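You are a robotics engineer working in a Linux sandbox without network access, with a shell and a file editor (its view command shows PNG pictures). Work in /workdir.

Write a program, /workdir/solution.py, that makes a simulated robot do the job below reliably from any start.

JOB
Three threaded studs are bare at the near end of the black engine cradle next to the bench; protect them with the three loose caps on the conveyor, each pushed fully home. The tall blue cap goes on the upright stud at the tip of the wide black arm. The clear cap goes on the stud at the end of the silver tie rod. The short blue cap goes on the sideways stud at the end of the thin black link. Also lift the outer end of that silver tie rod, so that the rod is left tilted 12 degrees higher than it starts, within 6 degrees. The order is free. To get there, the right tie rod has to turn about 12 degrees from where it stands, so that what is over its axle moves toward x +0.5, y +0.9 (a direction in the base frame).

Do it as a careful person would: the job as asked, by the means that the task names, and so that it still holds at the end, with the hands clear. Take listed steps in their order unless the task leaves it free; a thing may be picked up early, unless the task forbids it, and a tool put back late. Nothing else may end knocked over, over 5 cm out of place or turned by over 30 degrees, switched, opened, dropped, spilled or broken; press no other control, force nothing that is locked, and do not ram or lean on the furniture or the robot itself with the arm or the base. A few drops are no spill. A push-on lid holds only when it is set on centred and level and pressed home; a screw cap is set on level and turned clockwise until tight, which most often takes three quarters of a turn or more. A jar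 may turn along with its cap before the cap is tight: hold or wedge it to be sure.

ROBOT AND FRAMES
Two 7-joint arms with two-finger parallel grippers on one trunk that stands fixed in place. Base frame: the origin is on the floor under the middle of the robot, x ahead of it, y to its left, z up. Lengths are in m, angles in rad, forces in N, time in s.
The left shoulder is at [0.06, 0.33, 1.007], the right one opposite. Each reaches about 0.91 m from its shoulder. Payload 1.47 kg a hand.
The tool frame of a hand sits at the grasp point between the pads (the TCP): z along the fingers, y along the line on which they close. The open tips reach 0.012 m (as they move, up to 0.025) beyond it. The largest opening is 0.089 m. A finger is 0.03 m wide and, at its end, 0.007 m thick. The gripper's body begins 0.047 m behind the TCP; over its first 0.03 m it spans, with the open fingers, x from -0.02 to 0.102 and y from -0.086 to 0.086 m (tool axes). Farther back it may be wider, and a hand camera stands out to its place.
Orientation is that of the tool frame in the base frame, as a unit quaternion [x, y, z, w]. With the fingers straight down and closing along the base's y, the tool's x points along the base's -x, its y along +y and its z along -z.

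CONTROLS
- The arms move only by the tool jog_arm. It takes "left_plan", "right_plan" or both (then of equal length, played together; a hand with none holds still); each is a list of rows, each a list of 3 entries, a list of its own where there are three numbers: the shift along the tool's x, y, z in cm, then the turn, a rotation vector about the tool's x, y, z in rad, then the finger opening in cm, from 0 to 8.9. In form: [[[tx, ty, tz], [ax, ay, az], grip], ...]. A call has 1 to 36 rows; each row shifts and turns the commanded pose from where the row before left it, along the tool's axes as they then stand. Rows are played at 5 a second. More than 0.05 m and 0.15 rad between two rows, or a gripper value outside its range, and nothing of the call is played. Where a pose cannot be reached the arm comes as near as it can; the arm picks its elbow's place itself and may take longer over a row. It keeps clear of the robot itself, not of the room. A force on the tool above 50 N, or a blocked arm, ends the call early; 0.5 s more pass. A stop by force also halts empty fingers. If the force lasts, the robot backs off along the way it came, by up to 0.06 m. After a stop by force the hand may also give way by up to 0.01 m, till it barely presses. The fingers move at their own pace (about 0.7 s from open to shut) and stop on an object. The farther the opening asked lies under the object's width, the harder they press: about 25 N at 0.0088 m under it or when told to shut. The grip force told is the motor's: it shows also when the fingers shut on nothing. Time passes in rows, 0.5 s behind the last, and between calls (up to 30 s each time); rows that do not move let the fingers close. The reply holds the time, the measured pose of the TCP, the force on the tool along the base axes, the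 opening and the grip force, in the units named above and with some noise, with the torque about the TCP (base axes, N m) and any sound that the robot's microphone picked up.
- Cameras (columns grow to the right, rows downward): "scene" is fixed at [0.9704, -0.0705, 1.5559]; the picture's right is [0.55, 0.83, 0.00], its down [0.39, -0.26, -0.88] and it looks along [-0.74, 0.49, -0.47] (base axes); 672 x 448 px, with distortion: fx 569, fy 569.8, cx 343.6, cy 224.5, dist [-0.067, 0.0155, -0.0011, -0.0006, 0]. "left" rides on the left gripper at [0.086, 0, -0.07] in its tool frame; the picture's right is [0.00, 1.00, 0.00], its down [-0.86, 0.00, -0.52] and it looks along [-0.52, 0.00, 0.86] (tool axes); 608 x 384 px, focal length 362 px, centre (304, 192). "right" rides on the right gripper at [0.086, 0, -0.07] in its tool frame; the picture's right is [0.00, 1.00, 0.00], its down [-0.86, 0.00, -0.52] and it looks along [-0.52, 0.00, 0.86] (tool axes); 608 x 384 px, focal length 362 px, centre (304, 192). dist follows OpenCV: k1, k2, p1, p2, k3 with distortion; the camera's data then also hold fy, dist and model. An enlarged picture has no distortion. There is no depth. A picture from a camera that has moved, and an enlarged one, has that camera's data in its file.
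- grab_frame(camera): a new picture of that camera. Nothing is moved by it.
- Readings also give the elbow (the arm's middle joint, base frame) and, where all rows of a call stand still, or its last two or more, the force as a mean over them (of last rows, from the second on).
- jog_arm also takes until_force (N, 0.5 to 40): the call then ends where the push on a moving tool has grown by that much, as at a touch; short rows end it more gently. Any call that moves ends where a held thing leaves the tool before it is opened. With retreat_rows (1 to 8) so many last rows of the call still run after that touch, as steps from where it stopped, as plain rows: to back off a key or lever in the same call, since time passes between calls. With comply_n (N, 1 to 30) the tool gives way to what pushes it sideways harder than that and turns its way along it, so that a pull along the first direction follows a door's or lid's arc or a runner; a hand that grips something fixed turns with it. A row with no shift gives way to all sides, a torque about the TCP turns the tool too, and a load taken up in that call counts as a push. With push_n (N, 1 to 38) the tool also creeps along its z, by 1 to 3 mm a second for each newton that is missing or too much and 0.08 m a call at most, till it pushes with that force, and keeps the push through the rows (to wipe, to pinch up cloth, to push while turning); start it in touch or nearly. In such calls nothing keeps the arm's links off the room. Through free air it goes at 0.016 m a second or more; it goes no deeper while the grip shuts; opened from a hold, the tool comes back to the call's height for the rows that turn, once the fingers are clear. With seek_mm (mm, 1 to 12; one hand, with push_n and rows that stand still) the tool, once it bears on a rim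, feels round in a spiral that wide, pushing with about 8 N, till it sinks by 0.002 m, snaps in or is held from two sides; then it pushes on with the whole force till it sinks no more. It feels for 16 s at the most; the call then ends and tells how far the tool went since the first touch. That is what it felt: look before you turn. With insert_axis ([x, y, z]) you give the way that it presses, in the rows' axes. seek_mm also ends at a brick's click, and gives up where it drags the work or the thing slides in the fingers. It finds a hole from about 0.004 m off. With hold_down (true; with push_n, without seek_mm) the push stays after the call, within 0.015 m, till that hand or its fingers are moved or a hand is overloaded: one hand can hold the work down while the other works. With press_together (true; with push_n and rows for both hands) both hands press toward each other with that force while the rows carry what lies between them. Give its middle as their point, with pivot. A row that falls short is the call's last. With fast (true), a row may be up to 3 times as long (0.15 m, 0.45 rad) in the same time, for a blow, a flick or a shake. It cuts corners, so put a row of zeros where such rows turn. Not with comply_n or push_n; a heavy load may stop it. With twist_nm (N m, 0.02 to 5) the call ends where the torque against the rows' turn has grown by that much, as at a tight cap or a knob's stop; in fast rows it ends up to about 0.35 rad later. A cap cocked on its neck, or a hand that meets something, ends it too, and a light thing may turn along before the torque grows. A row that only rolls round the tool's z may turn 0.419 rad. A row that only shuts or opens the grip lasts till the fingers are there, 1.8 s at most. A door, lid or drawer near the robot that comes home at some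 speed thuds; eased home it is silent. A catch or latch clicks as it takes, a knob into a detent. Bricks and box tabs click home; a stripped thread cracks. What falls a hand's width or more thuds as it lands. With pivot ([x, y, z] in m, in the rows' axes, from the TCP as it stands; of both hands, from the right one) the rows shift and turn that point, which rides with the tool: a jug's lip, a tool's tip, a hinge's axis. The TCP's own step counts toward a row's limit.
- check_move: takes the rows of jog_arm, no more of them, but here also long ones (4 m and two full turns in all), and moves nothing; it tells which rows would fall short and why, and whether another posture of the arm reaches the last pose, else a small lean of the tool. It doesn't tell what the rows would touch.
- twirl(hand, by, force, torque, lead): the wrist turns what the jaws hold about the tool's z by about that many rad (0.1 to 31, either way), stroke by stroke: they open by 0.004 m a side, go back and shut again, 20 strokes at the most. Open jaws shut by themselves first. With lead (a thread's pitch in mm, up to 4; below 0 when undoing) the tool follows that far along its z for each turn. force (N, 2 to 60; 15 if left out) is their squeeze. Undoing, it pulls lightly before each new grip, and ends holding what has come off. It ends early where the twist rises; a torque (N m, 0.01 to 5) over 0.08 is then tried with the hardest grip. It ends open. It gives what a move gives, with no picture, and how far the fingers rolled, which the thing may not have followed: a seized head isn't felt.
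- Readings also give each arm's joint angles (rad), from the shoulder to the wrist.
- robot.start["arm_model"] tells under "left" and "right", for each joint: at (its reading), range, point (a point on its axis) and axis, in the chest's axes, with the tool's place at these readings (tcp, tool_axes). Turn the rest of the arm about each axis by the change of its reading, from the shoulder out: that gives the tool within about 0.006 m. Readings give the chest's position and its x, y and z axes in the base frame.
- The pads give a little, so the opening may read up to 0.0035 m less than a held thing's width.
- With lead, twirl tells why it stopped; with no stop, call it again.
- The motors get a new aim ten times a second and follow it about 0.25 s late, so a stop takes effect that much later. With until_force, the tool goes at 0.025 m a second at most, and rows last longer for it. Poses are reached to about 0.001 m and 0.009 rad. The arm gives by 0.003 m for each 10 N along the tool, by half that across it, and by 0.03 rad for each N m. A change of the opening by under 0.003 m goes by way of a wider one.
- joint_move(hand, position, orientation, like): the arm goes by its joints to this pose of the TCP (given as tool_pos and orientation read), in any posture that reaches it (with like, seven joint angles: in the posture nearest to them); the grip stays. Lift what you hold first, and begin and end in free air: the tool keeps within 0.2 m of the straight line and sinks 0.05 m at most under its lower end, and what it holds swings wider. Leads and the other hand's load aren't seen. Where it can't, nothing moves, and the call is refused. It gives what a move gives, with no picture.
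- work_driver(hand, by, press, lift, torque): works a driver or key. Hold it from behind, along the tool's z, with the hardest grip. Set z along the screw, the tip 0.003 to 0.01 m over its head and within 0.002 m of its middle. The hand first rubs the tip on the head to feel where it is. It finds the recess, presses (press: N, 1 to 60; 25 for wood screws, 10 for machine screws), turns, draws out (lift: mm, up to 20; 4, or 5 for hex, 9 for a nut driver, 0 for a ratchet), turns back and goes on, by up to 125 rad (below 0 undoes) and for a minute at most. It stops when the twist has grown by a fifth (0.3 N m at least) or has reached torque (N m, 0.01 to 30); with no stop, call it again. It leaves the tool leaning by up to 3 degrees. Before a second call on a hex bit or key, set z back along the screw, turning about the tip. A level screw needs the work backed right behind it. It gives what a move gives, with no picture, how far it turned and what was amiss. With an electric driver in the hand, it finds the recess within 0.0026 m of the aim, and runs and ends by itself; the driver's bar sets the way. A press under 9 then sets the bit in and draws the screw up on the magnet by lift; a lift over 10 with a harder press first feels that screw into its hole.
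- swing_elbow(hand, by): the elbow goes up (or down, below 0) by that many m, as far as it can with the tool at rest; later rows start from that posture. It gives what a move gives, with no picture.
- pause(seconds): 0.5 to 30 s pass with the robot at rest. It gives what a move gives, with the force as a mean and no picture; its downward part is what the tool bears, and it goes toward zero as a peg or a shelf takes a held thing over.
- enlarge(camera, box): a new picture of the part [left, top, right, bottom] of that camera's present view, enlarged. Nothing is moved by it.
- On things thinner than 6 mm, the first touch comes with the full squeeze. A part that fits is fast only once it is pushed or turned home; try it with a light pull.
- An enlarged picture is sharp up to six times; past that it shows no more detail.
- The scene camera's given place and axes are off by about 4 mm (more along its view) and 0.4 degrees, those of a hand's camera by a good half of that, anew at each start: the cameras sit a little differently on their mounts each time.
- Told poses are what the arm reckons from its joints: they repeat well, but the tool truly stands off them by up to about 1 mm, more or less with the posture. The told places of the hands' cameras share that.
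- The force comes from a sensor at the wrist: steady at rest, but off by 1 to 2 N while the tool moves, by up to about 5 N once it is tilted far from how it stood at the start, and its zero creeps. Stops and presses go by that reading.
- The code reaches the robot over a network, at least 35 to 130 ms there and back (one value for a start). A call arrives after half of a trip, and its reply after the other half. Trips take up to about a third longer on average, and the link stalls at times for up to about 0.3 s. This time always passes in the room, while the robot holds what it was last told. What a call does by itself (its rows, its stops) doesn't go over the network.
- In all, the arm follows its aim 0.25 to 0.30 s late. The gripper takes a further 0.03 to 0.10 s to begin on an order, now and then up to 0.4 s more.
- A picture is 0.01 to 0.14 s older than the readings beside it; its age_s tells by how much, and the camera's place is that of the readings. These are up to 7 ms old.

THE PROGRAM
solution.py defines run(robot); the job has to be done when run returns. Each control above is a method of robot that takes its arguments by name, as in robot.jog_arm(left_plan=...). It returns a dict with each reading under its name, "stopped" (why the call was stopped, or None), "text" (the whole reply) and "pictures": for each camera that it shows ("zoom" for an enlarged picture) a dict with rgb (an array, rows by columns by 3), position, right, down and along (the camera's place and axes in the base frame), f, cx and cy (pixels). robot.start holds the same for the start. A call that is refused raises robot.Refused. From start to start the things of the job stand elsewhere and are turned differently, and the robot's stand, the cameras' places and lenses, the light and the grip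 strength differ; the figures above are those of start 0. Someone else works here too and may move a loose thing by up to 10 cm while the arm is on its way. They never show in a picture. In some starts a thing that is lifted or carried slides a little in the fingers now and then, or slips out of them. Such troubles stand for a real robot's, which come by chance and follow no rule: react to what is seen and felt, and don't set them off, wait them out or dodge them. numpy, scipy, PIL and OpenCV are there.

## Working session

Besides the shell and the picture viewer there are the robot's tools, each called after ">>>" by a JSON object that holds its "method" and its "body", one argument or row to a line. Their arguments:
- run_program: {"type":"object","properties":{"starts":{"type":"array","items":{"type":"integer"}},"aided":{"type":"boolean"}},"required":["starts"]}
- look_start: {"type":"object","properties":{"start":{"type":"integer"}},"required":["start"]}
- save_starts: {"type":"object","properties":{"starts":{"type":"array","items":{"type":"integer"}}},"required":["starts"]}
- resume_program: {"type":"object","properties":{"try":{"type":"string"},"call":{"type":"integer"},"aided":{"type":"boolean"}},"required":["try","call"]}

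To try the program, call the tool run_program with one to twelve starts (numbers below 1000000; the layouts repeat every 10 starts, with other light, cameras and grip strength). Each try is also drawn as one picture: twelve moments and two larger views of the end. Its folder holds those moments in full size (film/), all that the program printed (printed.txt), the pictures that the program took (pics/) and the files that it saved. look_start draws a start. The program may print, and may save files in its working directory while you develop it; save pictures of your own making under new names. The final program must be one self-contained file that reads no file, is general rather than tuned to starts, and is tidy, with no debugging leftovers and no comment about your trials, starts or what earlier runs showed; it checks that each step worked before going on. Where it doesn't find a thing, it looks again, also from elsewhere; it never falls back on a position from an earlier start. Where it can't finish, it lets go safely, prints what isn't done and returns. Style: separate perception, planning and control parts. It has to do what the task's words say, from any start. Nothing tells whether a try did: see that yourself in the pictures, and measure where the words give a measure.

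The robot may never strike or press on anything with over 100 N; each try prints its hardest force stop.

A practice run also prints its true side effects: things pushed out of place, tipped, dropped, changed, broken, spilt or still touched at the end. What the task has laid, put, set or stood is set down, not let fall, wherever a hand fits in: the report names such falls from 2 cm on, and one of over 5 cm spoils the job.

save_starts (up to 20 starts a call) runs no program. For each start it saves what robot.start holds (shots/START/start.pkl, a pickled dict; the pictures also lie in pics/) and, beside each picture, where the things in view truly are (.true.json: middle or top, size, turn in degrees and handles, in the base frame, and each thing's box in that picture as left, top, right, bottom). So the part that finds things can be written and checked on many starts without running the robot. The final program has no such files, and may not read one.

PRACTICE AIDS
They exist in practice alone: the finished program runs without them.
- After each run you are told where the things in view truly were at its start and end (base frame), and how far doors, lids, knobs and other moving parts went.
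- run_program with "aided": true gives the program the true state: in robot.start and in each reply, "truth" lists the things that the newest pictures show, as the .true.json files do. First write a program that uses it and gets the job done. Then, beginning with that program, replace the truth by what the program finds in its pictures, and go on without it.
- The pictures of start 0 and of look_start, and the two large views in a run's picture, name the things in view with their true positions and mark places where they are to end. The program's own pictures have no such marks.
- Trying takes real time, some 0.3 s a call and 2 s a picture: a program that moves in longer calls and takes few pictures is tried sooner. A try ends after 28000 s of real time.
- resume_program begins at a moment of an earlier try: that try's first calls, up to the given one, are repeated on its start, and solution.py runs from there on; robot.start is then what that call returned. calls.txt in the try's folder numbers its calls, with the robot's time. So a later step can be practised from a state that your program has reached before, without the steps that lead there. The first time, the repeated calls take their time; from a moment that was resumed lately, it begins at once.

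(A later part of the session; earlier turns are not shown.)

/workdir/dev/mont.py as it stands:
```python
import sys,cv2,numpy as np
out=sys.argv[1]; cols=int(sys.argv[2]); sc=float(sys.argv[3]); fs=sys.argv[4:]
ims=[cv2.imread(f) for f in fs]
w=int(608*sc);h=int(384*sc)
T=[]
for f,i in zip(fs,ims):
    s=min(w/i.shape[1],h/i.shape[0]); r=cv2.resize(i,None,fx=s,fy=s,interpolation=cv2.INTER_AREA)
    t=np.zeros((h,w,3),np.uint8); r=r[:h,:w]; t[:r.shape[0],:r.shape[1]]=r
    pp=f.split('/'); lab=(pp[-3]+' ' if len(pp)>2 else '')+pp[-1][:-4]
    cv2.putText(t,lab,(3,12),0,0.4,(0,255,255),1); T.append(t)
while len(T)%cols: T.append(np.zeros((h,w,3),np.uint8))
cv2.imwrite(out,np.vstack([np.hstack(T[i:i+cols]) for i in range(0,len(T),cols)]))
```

>>> {"method": "run_program", "body": {
  "starts": [0,2,3,4,5,6,7,8],
  "aided": true
}}

```text
start 0: the program ran to its end; ended at 116 s after 87 calls; force stops 0; side effects: none; picture: runs/008_start0/film.png
truly, at the start (base frame, m): right ball joint stud middle [0.575, 0.533, 1.043], turned to -0.0 degrees (shut -180.0, open 180.0); right tie rod stud middle [0.411, 0.598, 0.954], turned to 0.0 degrees (shut -180.0, open 180.0); right link stud middle [0.278, 0.683, 0.989], turned to 0.0 degrees (shut -180.0, open 180.0); right tie rod middle [0.443, 0.674, 0.98], turned to -0.1 degrees (shut 0.0, open 20.0)
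truly, at the end (base frame, m): right tie rod stud middle [0.402, 0.582, 0.996], turned to -0.0 degrees (shut -180.0, open 180.0); right link stud middle [0.278, 0.683, 0.989], turned to 0.0 degrees (shut -180.0, open 180.0); right tie rod middle [0.435, 0.66, 1.006], turned to 10.5 degrees (shut 0.0, open 20.0); tie rod cap middle [0.398, 0.568, 1.015], turned -23.0 degrees; ball joint cap middle [0.575, 0.533, 1.066], turned -90.0 degrees; right stabiliser link middle [0.398, 0.704, 1.046], turned to -0.0 degrees (shut 0.0, open 70.0); short link cap middle [0.277, 0.672, 0.987], turned -98.0 degrees; right control arm middle [0.564, 0.725, 1.018], turned to -0.1 degrees (shut 0.0, open 14.0)
truly, parts that move: right ball joint stud turns from -180 (shut) to 180 (open) degrees: -0 at the start, -0 to -0 on the way, 0 at the end; right tie rod stud turns from -180 (shut) to 180 (open) degrees: 0 at the start, 0 to 0 on the way, -0 at the end; right link stud turns from -180 (shut) to 180 (open) degrees: 0 at the start, 0 to 0 on the way, 0 at the end; right tie rod turns from 0 (shut) to 20 (open) degrees: -0.1 at the start, -0.3 to 12.2 on the way, 10.5 at the end; right stabiliser link turns from 0 (shut) to 70 (open) degrees: -0 at the start, -0 to -0 on the way, -0 at the end; right control arm turns from 0 (shut) to 14 (open) degrees: -0.1 at the start, -0.1 to -0.1 on the way, -0.1 at the end

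start 2: the program ran to its end; ended at 111 s after 86 calls; force stops 0; side effects: none; picture: runs/008_start2/film.png
truly, at the start (base frame, m): right ball joint stud middle [0.575, 0.533, 1.043], turned to -0.0 degrees (shut -180.0, open 180.0); right tie rod stud middle [0.411, 0.598, 0.954], turned to 0.0 degrees (shut -180.0, open 180.0); right link stud middle [0.278, 0.683, 0.989], turned to 0.0 degrees (shut -180.0, open 180.0); right tie rod middle [0.443, 0.674, 0.98], turned to -0.1 degrees (shut 0.0, open 20.0); sheet clip lever middle [-0.003, 0.674, 1.341], turned to -0.0 degrees (shut 0.0, open 20.0); right stabiliser link middle [0.398, 0.704, 1.046], turned to -0.0 degrees (shut 0.0, open 70.0); right control arm middle [0.564, 0.725, 1.018], turned to -0.1 degrees (shut 0.0, open 14.0)
truly, at the end (base frame, m): right tie rod stud middle [0.402, 0.581, 0.999], turned to -0.0 degrees (shut -180.0, open 180.0); right link stud middle [0.278, 0.683, 0.989], turned to 0.0 degrees (shut -180.0, open 180.0); right tie rod middle [0.435, 0.659, 1.008], turned to 11.2 degrees (shut 0.0, open 20.0); tie rod cap middle [0.398, 0.567, 1.018], turned -14.0 degrees; ball joint cap middle [0.575, 0.533, 1.066], turned -100.0 degrees; right stabiliser link middle [0.398, 0.703, 1.046], turned to 0.1 degrees (shut 0.0, open 70.0); short link cap middle [0.277, 0.672, 0.987], turned -93.0 degrees; right control arm middle [0.564, 0.724, 1.018], turned to -0.1 degrees (shut 0.0, open 14.0)
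truly, parts that move: right ball joint stud turns from -180 (shut) to 180 (open) degrees: -0 at the start, -0 to -0 on the way, -0 at the end; right tie rod stud turns from -180 (shut) to 180 (open) degrees: 0 at the start, 0 to 0 on the way, -0 at the end; right link stud turns from -180 (shut) to 180 (open) degrees: 0 at the start, 0 to 0 on the way, 0 at the end; right tie rod turns from 0 (shut) to 20 (open) degrees: -0.1 at the start, -0.3 to 12.7 on the way, 11.2 at the end; sheet clip lever turns from 0 (shut) to 20 (open) degrees: -0 at the start, -0 to -0 on the way, -0 at the end; right stabiliser link turns from 0 (shut) to 70 (open) degrees: -0 at the start, -0 to 0.1 on the way, 0.1 at the end; right control arm turns from 0 (shut) to 14 (open) degrees: -0.1 at the start, -0.1 to -0.1 on the way, -0.1 at the end

start 3: the program ran to its end; ended at 114 s after 94 calls; force stops 0; side effects: none; picture: runs/008_start3/film.png
truly, at the start (base frame, m): right ball joint stud middle [0.575, 0.533, 1.043], turned to -0.0 degrees (shut -180.0, open 180.0); right tie rod stud middle [0.411, 0.598, 0.954], turned to 0.0 degrees (shut -180.0, open 180.0); right link stud middle [0.278, 0.683, 0.989], turned to 0.0 degrees (shut -180.0, open 180.0); right tie rod middle [0.443, 0.674, 0.98], turned to -0.1 degrees (shut 0.0, open 20.0); right stabiliser link middle [0.398, 0.704, 1.046], turned to -0.0 degrees (shut 0.0, open 70.0); right control arm middle [0.564, 0.725, 1.018], turned to -0.1 degrees (shut 0.0, open 14.0)
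truly, at the end (base frame, m): right tie rod stud middle [0.402, 0.582, 0.996], turned to -0.0 degrees (shut -180.0, open 180.0); right link stud middle [0.278, 0.683, 0.989], turned to 0.0 degrees (shut -180.0, open 180.0); right tie rod middle [0.435, 0.66, 1.007], turned to 10.6 degrees (shut 0.0, open 20.0); tie rod cap middle [0.398, 0.568, 1.016], turned -22.0 degrees; ball joint cap middle [0.575, 0.533, 1.066], turned -90.0 degrees; right stabiliser link middle [0.398, 0.704, 1.046], turned to 0.0 degrees (shut 0.0, open 70.0); short link cap middle [0.277, 0.67, 0.986], turned -98.0 degrees; right control arm middle [0.564, 0.725, 1.018], turned to -0.1 degrees (shut 0.0, open 14.0)
truly, parts that move: right ball joint stud turns from -180 (shut) to 180 (open) degrees: -0 at the start, -0 to -0 on the way, -0 at the end; right tie rod stud turns from -180 (shut) to 180 (open) degrees: 0 at the start, 0 to 0 on the way, -0 at the end; right link stud turns from -180 (shut) to 180 (open) degrees: 0 at the start, 0 to 0 on the way, 0 at the end; right tie rod turns from 0 (shut) to 20 (open) degrees: -0.1 at the start, -0.2 to 12.3 on the way, 10.6 at the end; right stabiliser link turns from 0 (shut) to 70 (open) degrees: -0 at the start, -0 to -0 on the way, 0 at the end; right control arm turns from 0 (shut) to 14 (open) degrees: -0.1 at the start, -0.1 to -0.1 on the way, -0.1 at the end

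start 4: the program ran to its end; ended at 110 s after 84 calls; force stops 0; side effects: none; picture: runs/008_start4/film.png
truly, at the start (base frame, m): right ball joint stud middle [0.575, 0.533, 1.043], turned to -0.0 degrees (shut -180.0, open 180.0); right tie rod stud middle [0.411, 0.598, 0.954], turned to 0.0 degrees (shut -180.0, open 180.0); right link stud middle [0.278, 0.683, 0.989], turned to 0.0 degrees (shut -180.0, open 180.0); right tie rod middle [0.443, 0.674, 0.98], turned to -0.1 degrees (shut 0.0, open 20.0); sheet clip lever middle [-0.003, 0.674, 1.341], turned to -0.0 degrees (shut 0.0, open 20.0); right stabiliser link middle [0.398, 0.704, 1.046], turned to -0.0 degrees (shut 0.0, open 70.0); right control arm middle [0.564, 0.725, 1.018], turned to -0.1 degrees (shut 0.0, open 14.0)
truly, at the end (base frame, m): right tie rod stud middle [0.402, 0.581, 0.997], turned to 0.0 degrees (shut -180.0, open 180.0); right link stud middle [0.278, 0.683, 0.989], turned to -0.0 degrees (shut -180.0, open 180.0); right tie rod middle [0.436, 0.66, 1.007], turned to 10.7 degrees (shut 0.0, open 20.0); tie rod cap middle [0.399, 0.568, 1.016], turned -23.0 degrees; ball joint cap middle [0.575, 0.533, 1.066], turned -90.0 degrees; right stabiliser link middle [0.398, 0.703, 1.046], turned to -0.0 degrees (shut 0.0, open 70.0); short link cap middle [0.275, 0.649, 0.981], turned 8.0 degrees; right control arm middle [0.564, 0.725, 1.018], turned to -0.1 degrees (shut 0.0, open 14.0)
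truly, parts that move: right ball joint stud turns from -180 (shut) to 180 (open) degrees: -0 at the start, -0 to -0 on the way, 0 at the end; right tie rod stud turns from -180 (shut) to 180 (open) degrees: 0 at the start, 0 to 0 on the way, 0 at the end; right link stud turns from -180 (shut) to 180 (open) degrees: 0 at the start, 0 to 0 on the way, -0 at the end; right tie rod turns from 0 (shut) to 20 (open) degrees: -0.1 at the start, -0.2 to 12.4 on the way, 10.7 at the end; sheet clip lever turns from 0 (shut) to 20 (open) degrees: -0 at the start, -0 to -0 on the way, -0 at the end; right stabiliser link turns from 0 (shut) to 70 (open) degrees: -0 at the start, -0 to -0 on the way, -0 at the end; right control arm turns from 0 (shut) to 14 (open) degrees: -0.1 at the start, -0.1 to -0.1 on the way, -0.1 at the end

start 5: the program ran to its end; ended at 107 s after 87 calls; force stops 0; side effects: none; picture: runs/008_start5/film.png
truly, at the start (base frame, m): right ball joint stud middle [0.575, 0.533, 1.043], turned to -0.0 degrees (shut -180.0, open 180.0); right tie rod stud middle [0.411, 0.598, 0.954], turned to 0.0 degrees (shut -180.0, open 180.0); right link stud middle [0.278, 0.683, 0.989], turned to 0.0 degrees (shut -180.0, open 180.0); right tie rod middle [0.443, 0.674, 0.98], turned to -0.1 degrees (shut 0.0, open 20.0); sheet clip lever middle [-0.003, 0.674, 1.341], turned to -0.0 degrees (shut 0.0, open 20.0); right stabiliser link middle [0.398, 0.704, 1.046], turned to -0.0 degrees (shut 0.0, open 70.0); right control arm middle [0.564, 0.725, 1.018], turned to -0.1 degrees (shut 0.0, open 14.0)
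truly, at the end (base frame, m): right tie rod stud middle [0.402, 0.581, 0.998], turned to 0.0 degrees (shut -180.0, open 180.0); right link stud middle [0.278, 0.683, 0.989], turned to 0.0 degrees (shut -180.0, open 180.0); right tie rod middle [0.435, 0.659, 1.008], turned to 11.0 degrees (shut 0.0, open 20.0); tie rod cap middle [0.398, 0.568, 1.018], turned -22.0 degrees; ball joint cap middle [0.575, 0.533, 1.066], turned -90.0 degrees; right stabiliser link middle [0.398, 0.703, 1.046], turned to 0.0 degrees (shut 0.0, open 70.0); short link cap middle [0.277, 0.672, 0.987], turned -94.0 degrees; right control arm middle [0.564, 0.724, 1.018], turned to -0.1 degrees (shut 0.0, open 14.0)
truly, parts that move: right ball joint stud turns from -180 (shut) to 180 (open) degrees: -0 at the start, -0 to -0 on the way, -0 at the end; right tie rod stud turns from -180 (shut) to 180 (open) degrees: 0 at the start, 0 to 0 on the way, 0 at the end; right link stud turns from -180 (shut) to 180 (open) degrees: 0 at the start, 0 to 0 on the way, 0 at the end; right tie rod turns from 0 (shut) to 20 (open) degrees: -0.1 at the start, -0.2 to 12.8 on the way, 11 at the end; sheet clip lever turns from 0 (shut) to 20 (open) degrees: -0 at the start, -0 to -0 on the way, -0 at the end; right stabiliser link turns from 0 (shut) to 70 (open) degrees: -0 at the start, -0 to 0.1 on the way, 0 at the end; right control arm turns from 0 (shut) to 14 (open) degrees: -0.1 at the start, -0.1 to -0.1 on the way, -0.1 at the end

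start 6: the program ran to its end; ended at 114 s after 89 calls; force stops 0; side effects: none; picture: runs/008_start6/film.png
truly, at the start (base frame, m): right ball joint stud middle [0.575, 0.483, 1.043], turned to -0.0 degrees (shut -180.0, open 180.0); right tie rod stud middle [0.411, 0.548, 0.954], turned to 0.0 degrees (shut -180.0, open 180.0); right link stud middle [0.278, 0.633, 0.989], turned to 0.0 degrees (shut -180.0, open 180.0); right tie rod middle [0.443, 0.624, 0.98], turned to -0.1 degrees (shut 0.0, open 20.0); right stabiliser link middle [0.398, 0.654, 1.046], turned to -0.0 degrees (shut 0.0, open 70.0); right control arm middle [0.564, 0.675, 1.018], turned to -0.1 degrees (shut 0.0, open 14.0)
truly, at the end (base frame, m): right tie rod stud middle [0.402, 0.531, 0.997], turned to -0.0 degrees (shut -180.0, open 180.0); right link stud middle [0.278, 0.633, 0.989], turned to 0.0 degrees (shut -180.0, open 180.0); right tie rod middle [0.435, 0.61, 1.007], turned to 10.7 degrees (shut 0.0, open 20.0); tie rod cap middle [0.398, 0.518, 1.016], turned -23.0 degrees; ball joint cap middle [0.575, 0.483, 1.066], turned -90.0 degrees; right stabiliser link middle [0.398, 0.653, 1.046], turned to -0.0 degrees (shut 0.0, open 70.0); short link cap middle [0.278, 0.622, 0.987], turned -94.0 degrees; right control arm middle [0.564, 0.675, 1.018], turned to -0.1 degrees (shut 0.0, open 14.0)
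truly, parts that move: right ball joint stud turns from -180 (shut) to 180 (open) degrees: -0 at the start, -0 to -0 on the way, -0 at the end; right tie rod stud turns from -180 (shut) to 180 (open) degrees: 0 at the start, 0 to 0 on the way, -0 at the end; right link stud turns from -180 (shut) to 180 (open) degrees: 0 at the start, 0 to 0 on the way, 0 at the end; right tie rod turns from 0 (shut) to 20 (open) degrees: -0.1 at the start, -0.2 to 12.7 on the way, 10.7 at the end; right stabiliser link turns from 0 (shut) to 70 (open) degrees: -0 at the start, -0 to -0 on the way, -0 at the end; right control arm turns from 0 (shut) to 14 (open) degrees: -0.1 at the start, -0.1 to -0.1 on the way, -0.1 at the end

start 7: the program ran to its end; ended at 110 s after 89 calls; force stops 0; side effects: none; picture: runs/008_start7/film.png
truly, at the start (base frame, m): right ball joint stud middle [0.575, 0.483, 1.043], turned to -0.0 degrees (shut -180.0, open 180.0); right tie rod stud middle [0.411, 0.548, 0.954], turned to 0.0 degrees (shut -180.0, open 180.0); right link stud middle [0.278, 0.633, 0.989], turned to 0.0 degrees (shut -180.0, open 180.0); right tie rod middle [0.443, 0.624, 0.98], turned to -0.1 degrees (shut 0.0, open 20.0); right stabiliser link middle [0.398, 0.654, 1.046], turned to -0.0 degrees (shut 0.0, open 70.0)
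truly, at the end (base frame, m): right tie rod stud middle [0.401, 0.531, 0.999], turned to -0.0 degrees (shut -180.0, open 180.0); right link stud middle [0.278, 0.633, 0.989], turned to 0.0 degrees (shut -180.0, open 180.0); right tie rod middle [0.435, 0.609, 1.008], turned to 11.3 degrees (shut 0.0, open 20.0); tie rod cap middle [0.398, 0.517, 1.019], turned -22.0 degrees; ball joint cap middle [0.575, 0.483, 1.068], turned -90.0 degrees; right stabiliser link middle [0.398, 0.653, 1.046], turned to 0.0 degrees (shut 0.0, open 70.0); short link cap middle [0.277, 0.62, 0.986], turned -97.0 degrees; right control arm middle [0.564, 0.675, 1.018], turned to -0.1 degrees (shut 0.0, open 14.0)
truly, parts that move: right ball joint stud turns from -180 (shut) to 180 (open) degrees: -0 at the start, -0 to -0 on the way, 0 at the end; right tie rod stud turns from -180 (shut) to 180 (open) degrees: 0 at the start, 0 to 0 on the way, -0 at the end; right link stud turns from -180 (shut) to 180 (open) degrees: 0 at the start, 0 to 0 on the way, 0 at the end; right tie rod turns from 0 (shut) to 20 (open) degrees: -0.1 at the start, -0.2 to 12.4 on the way, 11.3 at the end; right stabiliser link turns from 0 (shut) to 70 (open) degrees: -0 at the start, -0 to -0 on the way, 0 at the end; right control arm turns from 0 (shut) to 14 (open) degrees: -0.1 at the start, -0.1 to -0.1 on the way, -0.1 at the end

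start 8: the program ran to its end; ended at 115 s after 87 calls; force stops 0; side effects: none; picture: runs/008_start8/film.png
truly, at the start (base frame, m): right ball joint stud middle [0.575, 0.533, 1.043], turned to -0.0 degrees (shut -180.0, open 180.0); right tie rod stud middle [0.411, 0.598, 0.954], turned to 0.0 degrees (shut -180.0, open 180.0); right link stud middle [0.278, 0.683, 0.989], turned to 0.0 degrees (shut -180.0, open 180.0); right tie rod middle [0.443, 0.674, 0.98], turned to -0.1 degrees (shut 0.0, open 20.0)
truly, at the end (base frame, m): right tie rod stud middle [0.402, 0.582, 0.996], turned to -0.0 degrees (shut -180.0, open 180.0); right link stud middle [0.278, 0.683, 0.989], turned to 0.0 degrees (shut -180.0, open 180.0); right tie rod middle [0.436, 0.66, 1.006], turned to 10.5 degrees (shut 0.0, open 20.0); tie rod cap middle [0.399, 0.568, 1.015], turned -22.0 degrees; ball joint cap middle [0.575, 0.533, 1.066], turned -90.0 degrees; right stabiliser link middle [0.398, 0.704, 1.046], turned to 0.1 degrees (shut 0.0, open 70.0); short link cap middle [0.277, 0.672, 0.987], turned -97.0 degrees; right control arm middle [0.564, 0.725, 1.018], turned to -0.1 degrees (shut 0.0, open 14.0)
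truly, parts that move: right ball joint stud turns from -180 (shut) to 180 (open) degrees: -0 at the start, -0 to -0 on the way, 0 at the end; right tie rod stud turns from -180 (shut) to 180 (open) degrees: 0 at the start, 0 to 0 on the way, -0 at the end; right link stud turns from -180 (shut) to 180 (open) degrees: 0 at the start, 0 to 0 on the way, 0 at the end; right tie rod turns from 0 (shut) to 20 (open) degrees: -0.1 at the start, -0.3 to 12.5 on the way, 10.5 at the end; right stabiliser link turns from 0 (shut) to 70 (open) degrees: -0 at the start, -0 to 0.1 on the way, 0.1 at the end; right control arm turns from 0 (shut) to 14 (open) degrees: -0.1 at the start, -0.1 to -0.1 on the way, -0.1 at the end; sheet clip lever turns from 0 (shut) to 20 (open) degrees: -0 at the start, -0 to -0 on the way, -0 at the end
```

```bash
cd /workdir/runs; grep LIFT 008_start0/log.txt; for s in 0 2 3 4 5 6 7 8; do echo == $s; grep -m1 CAPS 008_start$s/log.txt | sed "s/'//g"; grep -E "MOVED|LOST" 008_start$s/log.txt; grep HOLD 008_start$s/log.txt | grep -E " (pre|near|home|more|off) " | sed -E "s/HOLD //; s/array//; s/the force on the tool changed[^\"']*/F/; s/stopped in row/row/; s/ cap//; s/\(left hand\)//; s/\], \[0\.[0-9]*, 0\.[0-9]*, [0-9.]*\]/]/; s/\), \[0\.[0-9]*, 0\.[0-9]*, [0-9.]*\]//" | grep -E "pre|snap|pop|row" | cut -c1-130; done
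```

```text
LIFT [  7.3   8.1 -10.1] 0.0181 1.3 []
LIFT [  8.6   9.3 -12. ] 0.0181 5.7 []
LIFT [  7.6   8.  -12.7] 0.0181 9.1 []
LIFT [  7.7   8.5 -13.1] 0.0181 12.2 []
LIFT 12.2
== 0
CAPS [(tie rod cap, [0.327, 0.32, 0.811], 0), (ball joint cap, [0.327, 0.22, 0.814], 0), (short link cap, [0.327, 0.42, 0.799], 0)]
ball joint pre 24.3 0.0216 (([ 1.1, -0.4, 33.5], 0) [] -0.1
ball joint home 30.0 0.0216 (([ 0.6, -0.2, 34.2], 0) ['heard: snap', "row 6 : F's line, as far along as the tool got"] -0.1
tie rod pre 73.0 0.0229 (([ 0.4,  0. , 32. ], 35) [] 12.2
tie rod home 78.7 0.0229 (([ 0.1, -0.5, 31.7], 35) ["row 6 : F's line, as far along as the tool got"] 11.5
tie rod more 81.3 0.0229 (([ 0.8, -0.2, 31.6], 35) ['heard: snap'] 10.6
short link pre 105.8 0.0208 (([-18.4,  -0.3,  28.3], 100) [] 10.6
short link home 111.5 0.0208 (([-18. ,   0.6,  28.5], 99) ['heard: snap', "row 7 : F's line, as far along as the tool got"] 10.5
== 2
CAPS [(tie rod cap, [0.327, 0.32, 0.811], 0), (ball joint cap, [0.327, 0.22, 0.814], 0), (short link cap, [0.327, 0.42, 0.799], 0)]
ball joint pre 20.7 0.0213 (([ 1.5, -0.2, 32.4], 1) [] -0.1
ball joint home 26.8 0.0213 (([ 1.6, -0.5, 32.6], 0) ["row 7 : F's line, as far along as the tool got"] -0.1
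ball joint more 27.9 0.0213 (([ 1.3, -0.6, 33.2], 0) ['heard: snap'] -0.1
tie rod pre 70.5 0.0224 (([ 0.8,  0.1, 30.5], 34) [] 12.7
tie rod more 78.1 0.0224 (([ 0.7, -0.2, 30.6], 35) ['heard: snap'] 11.3
short link pre 101.3 0.0207 (([-18.5,  -0. ,  28. ], 99) [] 11.3
short link home 106.9 0.0207 (([-18.5,   0.5,  28.7], 99) ['heard: snap', "row 7 : F's line, as far along as the tool got"] 11.2
== 3
CAPS [(tie rod cap, [0.327, 0.32, 0.811], 0), (ball joint cap, [0.327, 0.22, 0.814], 0), (short link cap, [0.327, 0.42, 0.799], 0)]
ball joint pre 20.5 0.0216 (([-0. , -0.4, 34. ], 1) [] -0.1
ball joint home 26.2 0.0216 (([-0.4, -0.8, 34.1], 0) ['heard: snap', "row 6 : F's line, as far along as the tool got"] -0.1
tie rod pre 68.1 0.0227 (([ 1.3,  0.3, 30.6], 35) [] 12.3
tie rod home 73.7 0.0227 (([ 0.8, -0.5, 30.5], 35) ["row 6 : F's line, as far along as the tool got"] 11.8
tie rod more 76.7 0.0227 (([ 0.5,  0.4, 30.4], 35) ['heard: snap'] 10.9
short link pre 102.3 0.0208 (([-18.4,  -0. ,  27.6], 99) [] 10.8
short link home 107.2 0.0208 (([-18.7,  -0.5,  27.9], 99) ["row 4 : F's line, as far along as the tool got"] 10.8
== 4
CAPS [(tie rod cap, [0.327, 0.32, 0.811], 0), (ball joint cap, [0.327, 0.22, 0.814], 0), (short link cap, [0.327, 0.42, 0.799], 0)]
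ball joint pre 21.9 0.0217 (([ 0.6,  0.1, 33.3], 0) [] -0.1
ball joint home 27.7 0.0217 (([ 0.4, -0. , 34. ], 0) ['heard: snap', "row 6 : F's line, as far along as the tool got"] -0.1
tie rod pre 69.3 0.0229 (([ 0.6,  0.3, 31.3], 35) [] 12.4
tie rod more 77.0 0.0229 (([ 0.4,  0.7, 30.8], 35) ['heard: snap'] 10.8
short link pre 102.3 0.0192 (([-17.6,  -0.1,  28. ], 90) [] 10.7
short link near 105.9 0.0192 (([-17.9,   0.4,  27.3], 93) ["row 14 : F's line, as far along as the tool got"] 10.7
== 5
CAPS [(tie rod cap, [0.327, 0.32, 0.811], 0), (ball joint cap, [0.327, 0.22, 0.814], 0), (short link cap, [0.327, 0.42, 0.799], 0)]
ball joint pre 19.7 0.0215 (([-0.1,  0.2, 33.6], 0) [] -0.1
ball joint home 25.4 0.0215 (([-0.4, -0.3, 34.2], 0) ['heard: snap', "row 7 : F's line, as far along as the tool got"] -0.1
tie rod pre 66.5 0.0226 (([ 0.3, -0.2, 30.9], 34) [] 12.8
tie rod more 73.8 0.0226 (([-0.4, -0.4, 31.3], 34) ['heard: snap'] 11.2
short link pre 97.7 0.0207 (([-18.6,   0.4,  28.3], 99) [] 11.1
short link home 103.2 0.0207 (([-18.2,   0.5,  28.3], 99) ['heard: snap', "row 7 : F's line, as far along as the tool got"] 11.1
== 6
CAPS [(tie rod cap, [0.327, 0.27, 0.811], 0), (short link cap, [0.327, 0.37, 0.799], 0), (ball joint cap, [0.327, 0.17, 0.814], 0)]
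ball joint pre 21.0 0.0217 (([ 0.7,  0.2, 34. ], 0) ['hardest press of base, trunk or arm so far: 41 N', 'stops so far: 3'] -0.1
ball joint near 24.7 0.0217 (([-0.3,  0.4, 34.2], 0) ['hardest press of base, trunk or arm so far: 41 N', 'stops so far: 3'] -0.1
ball joint home 26.7 0.0217 (([ 0.1,  0.1, 34.2], 0) ['heard: snap', 'hardest press of base, trunk or arm so far: 41 N', 'stops so
ball joint off 28.9 0.0498 (([ 0.1,  0.2, 94.6], 0) ['hardest press of base, trunk or arm so far: 41 N', 'stops so far: 3'] -0.1
tie rod pre 69.8 0.0228 (([-0.3,  0.6, 30.9], 34) ['hardest press of base, trunk or arm so far: 41 N', 'stops so far: 3'] 12.7
tie rod near 73.5 0.0228 (([ 0.4,  0.1, 30.6], 35) ['hardest press of base, trunk or arm so far: 41 N', 'stops so far: 3'] 12.7
tie rod home 75.3 0.0228 (([-0.3,  0.4, 30.9], 35) ['hardest press of base, trunk or arm so far: 41 N', 'stops so far: 3'] 12.2
tie rod more 76.3 0.0228 (([-0.2, -0.2, 30.5], 34) ['hardest press of base, trunk or arm so far: 41 N', 'stops so far: 3'] 11.8
tie rod more 77.3 0.0228 (([-0.3, -0. , 30.3], 34) ['hardest press of base, trunk or arm so far: 41 N', 'stops so far: 3'] 11.3
tie rod more 78.3 0.0228 (([ 0.6,  0.5, 31.3], 35) ['heard: snap', 'hardest press of base, trunk or arm so far: 41 N', 'stops so f
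tie rod off 81.4 0.0498 (([-2.3,  0.1, 91.2], 36) ['hardest press of base, trunk or arm so far: 41 N', 'stops so far: 3'] 10.8
short link pre 103.4 0.0209 (([-18.4,  -0.1,  28.4], 99) ['hardest press of base, trunk or arm so far: 41 N', 'stops so far: 3'] 1
short link near 107.1 0.0209 (([-18.1,  -0.5,  28. ], 99) ['hardest press of base, trunk or arm so far: 41 N', 'stops so far: 3'] 
short link home 108.9 0.0209 (([-17.7,  -0. ,  28.9], 99) ['hardest press of base, trunk or arm so far: 41 N', 'stops so far: 3', 
short link more 109.9 0.0209 (([-18.1,   0.4,  28.3], 99) ['heard: snap', 'hardest press of base, trunk or arm so far: 41 N', 'sto
short link off 112.4 0.0498 (([-18.2,  -1. ,  87.7], 99) ['hardest press of base, trunk or arm so far: 41 N', 'stops so far: 3'] 1
== 7
CAPS [(tie rod cap, [0.327, 0.27, 0.811], 0), (short link cap, [0.327, 0.37, 0.799], 0), (ball joint cap, [0.327, 0.17, 0.814], 0)]
ball joint pre 21.2 0.0218 (([-1.7, -0.9, 34.5], 3) ['hardest press of base, trunk or arm so far: 45 N', 'stops so far: 3'] -0.1
ball joint near 25.1 0.0218 (([-1.3, -1.8, 33.6], 1) ['hardest press of base, trunk or arm so far: 45 N', 'stops so far: 3', "row 
ball joint off 27.1 0.0496 (([ -0.3,  -0. , 104.7], 0) ['hardest press of base, trunk or arm so far: 45 N', 'stops so far: 3'] -0.
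tie rod pre 64.9 0.0228 (([ 0.8, -1.2, 30.6], 35) ['hardest press of base, trunk or arm so far: 45 N', 'stops so far: 3'] 12.4
tie rod near 68.3 0.0228 (([ 0.6, -0.1, 30.6], 35) ['hardest press of base, trunk or arm so far: 45 N', 'stops so far: 3'] 12.4
tie rod home 70.3 0.0228 (([ 0.9, -1.2, 30.8], 35) ['hardest press of base, trunk or arm so far: 45 N', 'stops so far: 3', "row 6 
tie rod more 71.4 0.0228 (([ 0.8, -0.3, 30.1], 34) ['hardest press of base, trunk or arm so far: 45 N', 'stops so far: 3'] 11.9
tie rod more 72.4 0.0228 (([ 0.7, -0.8, 30.3], 35) ['heard: snap', 'hardest press of base, trunk or arm so far: 45 N', 'stops so f
tie rod off 74.8 0.05 (([-1.9, -0.1, 91.3], 35) ['hardest press of base, trunk or arm so far: 45 N', 'stops so far: 3'] 11.5
short link pre 97.5 0.0207 (([-18.5,  -0.1,  28.9], 99) ['hardest press of base, trunk or arm so far: 45 N', 'stops so far: 3'] 11
short link near 101.1 0.0207 (([-19.1,   0.1,  28.9], 99) ['hardest press of base, trunk or arm so far: 45 N', 'stops so far: 3'] 
short link home 102.4 0.0207 (([-18.9,   0.9,  28.5], 99) ['hardest press of base, trunk or arm so far: 45 N', 'stops so far: 3', 
short link more 103.4 0.0207 (([-18.8,   0.2,  28.7], 99) ['hardest press of base, trunk or arm so far: 45 N', 'stops so far: 3'] 
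short link more 104.4 0.0207 (([-18.4,   0.3,  28.8], 99) ['hardest press of base, trunk or arm so far: 45 N', 'stops so far: 3'] 
short link more 105.4 0.0207 (([-19.3,   0.4,  28.7], 99) ['hardest press of base, trunk or arm so far: 45 N', 'stops so far: 3'] 
short link off 108.0 0.0496 (([-17.2,  -1.1,  89.9], 101) ['hardest press of base, trunk or arm so far: 45 N', 'stops so far: 3'] 
== 8
CAPS [(tie rod cap, [0.327, 0.32, 0.811], 0), (ball joint cap, [0.327, 0.22, 0.814], 0), (short link cap, [0.327, 0.42, 0.799], 0)]
ball joint pre 24.6 0.0216 (([-0.4, -0.8, 32.6], 1) [] -0.1
ball joint home 30.0 0.0216 (([-0.2, -1.2, 33.6], 0) ['heard: snap', "row 6 : F's line, as far along as the tool got"] -0.1
tie rod pre 70.6 0.0228 (([ 0.7, -0.9, 31.4], 34) [] 12.5
tie rod more 79.0 0.0228 (([ 0.9,  0. , 31. ], 34) ['heard: snap'] 10.7
short link pre 104.6 0.0207 (([-18.8,   0.2,  27.8], 99) [] 10.7
short link home 110.1 0.0207 (([-19. ,  -0.5,  27.7], 98) ['heard: snap', "row 7 : F's line, as far along as the tool got"] 10.6
```

```bash
cd /workdir/runs; for s in 6 7; do head -12 008_start$s/log.txt | cut -c1-330 | grep -v CAPS; echo; done; grep "HOLD short" 008_start4/log.txt | cut -c1-140; cat 008_start6/printed.txt | tail -3; python3 /workdir/dev/mont.py /workdir/pics/a.png 3 0.75 008_start6/film/0[0-2]*.png $(ls 008_start0/pics/*scene.png | tail -2) $(ls 008_start0/pics/*left.png | sed -n '10p')
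```

```text
jm [0.42 0.33 1.25] err [ 0.5 -0.1 -0.3] rot [0.0014 0.0014 0.0014] q [ 0.047 -0.208 -0.037  1.422 -0.01   1.929  1.581] t 2.1 None
jm [0.38 0.3  1.08] err [ 0.2  0.2 -0.5] rot [-0.002  0.002 -0.004] q [ 0.087 -0.531  0.003  2.208  0.003  1.464  0.087] t 4.7 None
grip 5 0.0502 0.1 F [-0.2 -0.1  0.1]
jm [0.327 0.17  1.008] err [ 9.1 12.5  7.6] rot [0.01  0.006 0.   ] q [ 0.52  -0.562 -0.023  2.412 -0.017  1.302  0.506] t 7.5 stopped (left hand): the arm was blocked (forearm on something outside); the commanded pose is now the measured one
go [0.327 0.17  0.898] err [0.9 0.4 0.6] rot [0.    0.002 0.   ] F [ 0.1 -0.3 -0.2] q [ 0.525 -0.459  0.012  2.686  0.007  0.916  0.531] t 8.7 None
grip 5 0.0502 0.1 F [ 0.  -0.2 -0.1]
go [0.327 0.17  0.848] err [ 0.6 -0.6  0.1] rot [-0.002  0.     0.   ] F [ 0.4 -0.1  0.2] q [ 0.522 -0.342  0.019  2.761  0.01   0.723  0.532] t 10.8 None
grip 0.0 0.0217 27.8 F [-0.2  0.1 -0.1]
go [0.327 0.17  0.908] err [0.1 0.9 0.2] rot [-0.002  0.     0.   ] F [-0.2  0.1  0. ] q [ 0.517 -0.482  0.021  2.672  0.014  0.949  0.527] t 13.5 None
HOLD ball joint cap lift 13.5 0.0217 (array([-0.1, -0.2, 34.2]), [0.327, 0.171, 0.874], 0) ['stops so far: 1'] -0.1
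go [0.36 0.4  1.08] err [ -28.5 -200.1 -150.6] rot [0. 0. 0.] F [-0.2 -0.2 -0.1] q [ 0.497 -0.553 -0.047  2.658 -0.028  1.037  0.471] t 14.6 stopped in row 3 (left hand): the arm was blocked (forearm on something outside); the commanded pose is now the measured one

jm [0.42 0.33 1.25] err [0.6 0.1 0.1] rot [ 0.      0.0028 -0.0057] q [ 0.045 -0.204 -0.035  1.417 -0.007  1.934  1.573] t 2.1 None
jm [0.38 0.3  1.08] err [-0.2  0.  -0.8] rot [0.002 0.004 0.   ] q [ 0.08  -0.531  0.01   2.21   0.003  1.466  0.089] t 4.5 None
grip 5 0.05 0.1 F [ 0.2 -0.3  0.3]
jm [0.327 0.17  1.008] err [ 8.  11.1  5.7] rot [0.016 0.004 0.004] q [ 0.524 -0.56  -0.017  2.416 -0.021  1.297  0.518] t 7.3 stopped (left hand): the arm was blocked; the commanded pose is now the measured one
go [0.327 0.17  0.898] err [-0.4  1.3  1.3] rot [-0.002  0.006 -0.004] F [0.  0.  0.2] q [ 0.529 -0.463  0.005  2.686  0.009  0.923  0.525] t 8.5 None
grip 5 0.05 0.1 F [0.2 0.  0.1]
go [0.327 0.17  0.848] err [ 0.8 -0.7 -0.8] rot [ 0.    -0.002  0.006] F [ 0.3 -0.2  0.1] q [ 0.524 -0.339  0.019  2.763  0.009  0.717  0.539] t 10.5 None
go [0.327 0.17  0.848] err [-0.7  0.4  0.5] rot [-0.002 -0.004 -0.004] F [ 0.   0.  -0.1] q [ 0.525 -0.351  0.017  2.768  0.007  0.721  0.531] t 11.3 None
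go [0.327 0.17  0.848] err [ 0.3 -0.7  0. ] rot [ 0.    -0.002 -0.004] F [ 0.1 -0.2  0. ] q [ 0.525 -0.344  0.017  2.763  0.009  0.721  0.532] t 12.1 None
grip 0.0 0.0218 23.2 F [0.1 0.  0.2]
go [0.327 0.17  0.908] err [ 0.4 -0.5  0.2] rot [0.008 0.002 0.002] F [ 0.1 -0.4 -0.1] q [ 0.518 -0.473  0.024  2.665  0.009  0.955  0.536] t 14.7 None

HOLD short link cap lift 93.6 0.0205 (array([-18. ,   0.4,  27.6]), [0.327, 0.42, 0.86], 2) [] 10.7
HOLD short link cap up 95.3 0.0205 (array([-18.4,  -0.4,  28.2]), [0.36, 0.409, 1.048], 2) [] 10.7
HOLD short link cap over 100.4 0.0192 (array([-17.8,  -0.4,  28.4]), [0.269, 0.574, 1.011], 90) [] 10.7
HOLD short link cap pre 102.3 0.0192 (array([-17.6,  -0.1,  28. ]), [0.27, 0.593, 0.974], 90) [] 10.7
HOLD short link cap near 105.9 0.0192 (array([-17.9,   0.4,  27.3]), [0.275, 0.654, 0.984], 93) ["stopped in row 14 (left hand): the force o
HOLD short link cap off 108.2 0.0505 (array([-13.6,   0.2,  85.6]), [0.275, 0.649, 0.981], 85) [] 10.7
```

View /workdir/pics/a.png

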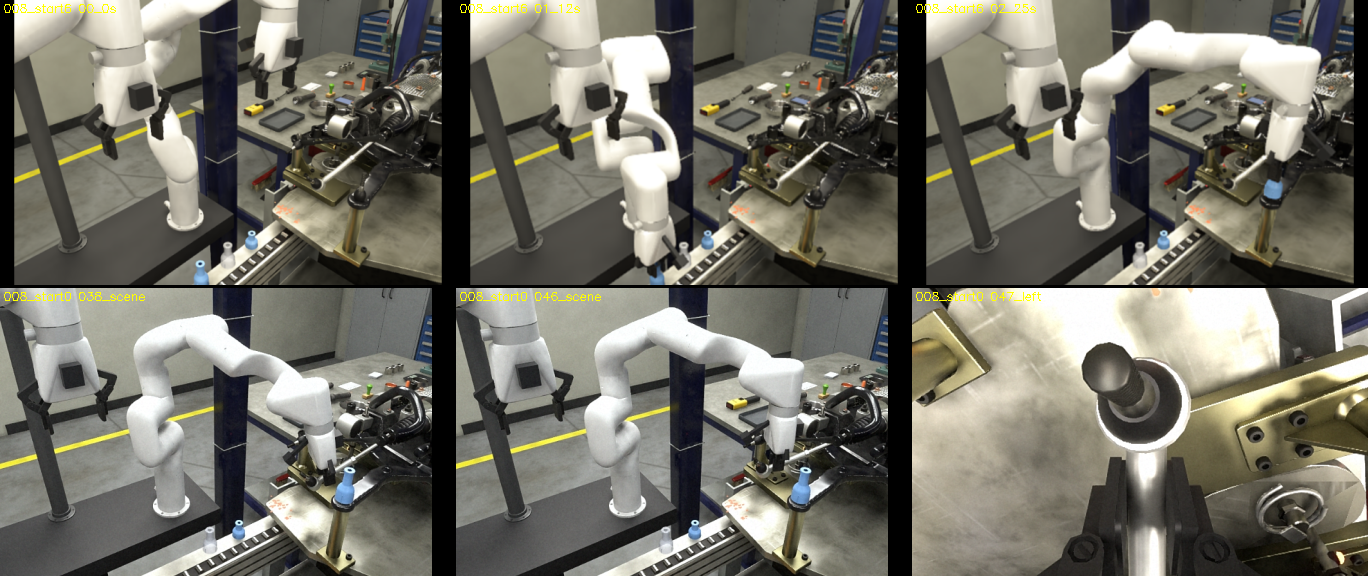

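```bash
cd /workdir/runs; for s in 3 7 6 0; do tail -13 008_start$s/log.txt | grep "^go" | sed -e 's/ q \[[^]]*\]//; s/ rot \[[^]]*\]//' | cut -c1-110; tail -13 008_start$s/log.txt | grep HOLD | sed -E 's/.*\), (\[0[^)]*)\).*/\1/' | tr '\n' ';'; echo; done; grep -B1 "HOLD tie rod cap \(home\|more\)" 008_start0/log.txt 008_start2/log.txt | grep "go" | sed -e 's/ q \[[^]]*\]//; s/ rot \[[^]]*\]//' | cut -c1-130; grep -h "stopped in row" 008_start0/log.txt | head -1 | sed 's/.*stopped/stopped/'
```

```text
go [0.2745 0.6409 0.9921] err [-0.8029 -8.1106 -2.2728] F [-1.   0.4 -1.2] t 107.2 stopped in row 4 (left hand
go [0.2739 0.6348 0.9901] err [ 0.3394 -1.4675  0.1788] F [-0.8 -0.8 -1.6] t 108.2 None
go [0.2744 0.6353 0.9906] err [-0.1606  0.6325  0.0788] F [ 0.1 -1.  -3. ] t 109.2 None
go [0.2744 0.6379 0.991 ] err [ 0.3394 -0.3675  0.3788] F [-1.8 -1.8 -2.7] t 110.2 None
go [0.2706 0.5923 1.0315] err [ 0.3817 -0.1411 -0.3956] F [-1.1  0.   0.2] t 112.2 None
go [0.4  0.42 1.17] err [-0.5  0.3 -0.2] F [-0.8 -0.1  0.2] t 114.3 None
[0.277, 0.661, 0.987], 99;[0.277, 0.666, 0.986], 99;[0.277, 0.667, 0.986], 99;[0.277, 0.669, 0.987], 99;[0.277, 0.671, 0.987], 99;[0.277, 0.67, 0.986], 101;
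go [0.2745 0.5909 0.9921] err [-0.6029 -9.7106 -1.6728] F [ 1.   0.  -0.1] t 102.4 stopped in row 4 (left hand
go [0.2741 0.5832 0.9907] err [ 0.3394 -1.0675 -0.4212] F [ 2.2 -2.8 -1.5] t 103.4 None
go [0.2746 0.5841 0.9906] err [-0.1606 -0.7675  0.1788] F [ 3.7 -3.2 -1.8] t 104.4 None
go [0.2746 0.5853 0.9911] err [-0.0606  0.4325 -0.0212] F [ 3.4 -1.9 -1.6] t 105.4 None
go [0.2707 0.5405 1.0301] err [-0.71    0.0067  0.6671] F [ 0.  -0.4  0.3] t 108.0 None
go [0.4  0.42 1.17] err [1.5 1.8 0.9] F [ 0.1 -0.6  0.3] t 109.8 None
[0.276, 0.613, 0.986], 99;[0.276, 0.615, 0.986], 99;[0.277, 0.616, 0.986], 99;[0.277, 0.617, 0.986], 99;[0.277, 0.62, 0.987], 99;[0.277, 0.62, 0.986], 101;
go [0.2679 0.5102 0.9789] err [ 0.1822 -0.6435  0.4974] F [ 0.5 -0.4 -1.4] t 103.4 None
go [0.2735 0.5791 0.9901] err [0.1608 1.9943 0.2546] F [ 0.7 -0.8 -1. ] t 107.1 None
go [0.2745 0.5909 0.9921] err [-0.2029 -3.2106 -0.6728] F [ 0.9 -1.9 -0.8] t 108.9 stopped in row 5 (left hand
go [0.2745 0.5897 0.9917] err [ 0.3394 -0.8675 -0.0212] F [ 1.8 -3.  -0.7] t 109.9 None
go [0.2713 0.5448 1.0307] err [-0.4347 -0.9065 -0.4822] F [ 0.8 -0.6 -1.2] t 112.4 None
go [0.4  0.42 1.17] err [0.2 0.7 0. ] F [ 0.8 -0.1 -1.1] t 114.3 None
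[0.269, 0.524, 1.01], 99;[0.271, 0.543, 0.975], 99;[0.277, 0.614, 0.986], 99;[0.277, 0.621, 0.986], 99;[0.277, 0.622, 0.987], 99;[0.278, 0.622, 0.987], 99;
go [0.2679 0.5602 0.9789] err [ 0.1822  0.4565 -0.6026] F [-0.8 -0.7 -0.8] t 105.8 None
go [0.2735 0.6291 0.9901] err [ 0.1608 -0.4057 -0.2454] F [-0.8 -0.5 -0.7] t 109.4 None
go [0.2745 0.6409 0.9921] err [ 0.4971 -2.2106 -0.0728] F [0.5 1.2 0.2] t 111.5 stopped in row 7 (left hand): 
go [0.2706 0.5927 1.0312] err [-0.1727 -0.3957 -1.1615] F [-0.8 -0.6 -0.7] t 113.6 None
go [0.4  0.42 1.17] err [-0.2  1.   1.6] F [-0.4 -0.5 -0.5] t 115.7 None
[0.36, 0.409, 1.048], 1;[0.269, 0.574, 1.011], 100;[0.271, 0.594, 0.974], 100;[0.277, 0.662, 0.985], 99;[0.277, 0.672, 0.987], 99;[0.277, 0.672, 0.987], 99;
008_start0/log.txt-go [0.3943 0.5506 1.0455] err [-0.1333 -1.3731  1.4443] F [-1.3 -1.1 -0.3] t 78.7 stopped in row 6 (left hand):
008_start0/log.txt:HOLD tie rod cap home 78.7 0.0229 (array([ 0.1, -0.5, 31.7]), [0.398, 0.567, 1.021], 35) ["stopped in row 6 (le
008_start0/log.txt-go [0.3945 0.5503 1.0453] err [ 0.1365 -0.71    1.1427] F [-2.  -1.9  0.6] t 79.6 None
008_start0/log.txt-go [0.3949 0.5507 1.0448] err [-0.5635 -0.81    0.1427] F [-1.1 -3.1  0.8] t 80.4 None
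008_start0/log.txt-go [0.3946 0.551  1.0433] err [ 0.3365 -0.31   -1.7573] F [-1.2 -4.3 -1.8] t 81.3 None
008_start2/log.txt-go [0.3942 0.5503 1.0478] err [-0.4064 -1.2404  0.6081] F [ 0.5 -1.5  0.2] t 76.1 None
008_start2/log.txt-go [0.3941 0.5502 1.0467] err [ 0.4433  0.1026 -0.2477] F [ 0.5 -1.7  0.3] t 77.1 None
008_start2/log.txt-go [0.3948 0.5514 1.0448] err [ 0.2433 -0.7974 -0.9477] F [ 0.2 -5.1 -0.8] t 78.1 None
stopped in row 6 (left hand): the force on the tool changed by as much as was asked; the commanded pose now lies on the row's line, as far along as the tool got
```

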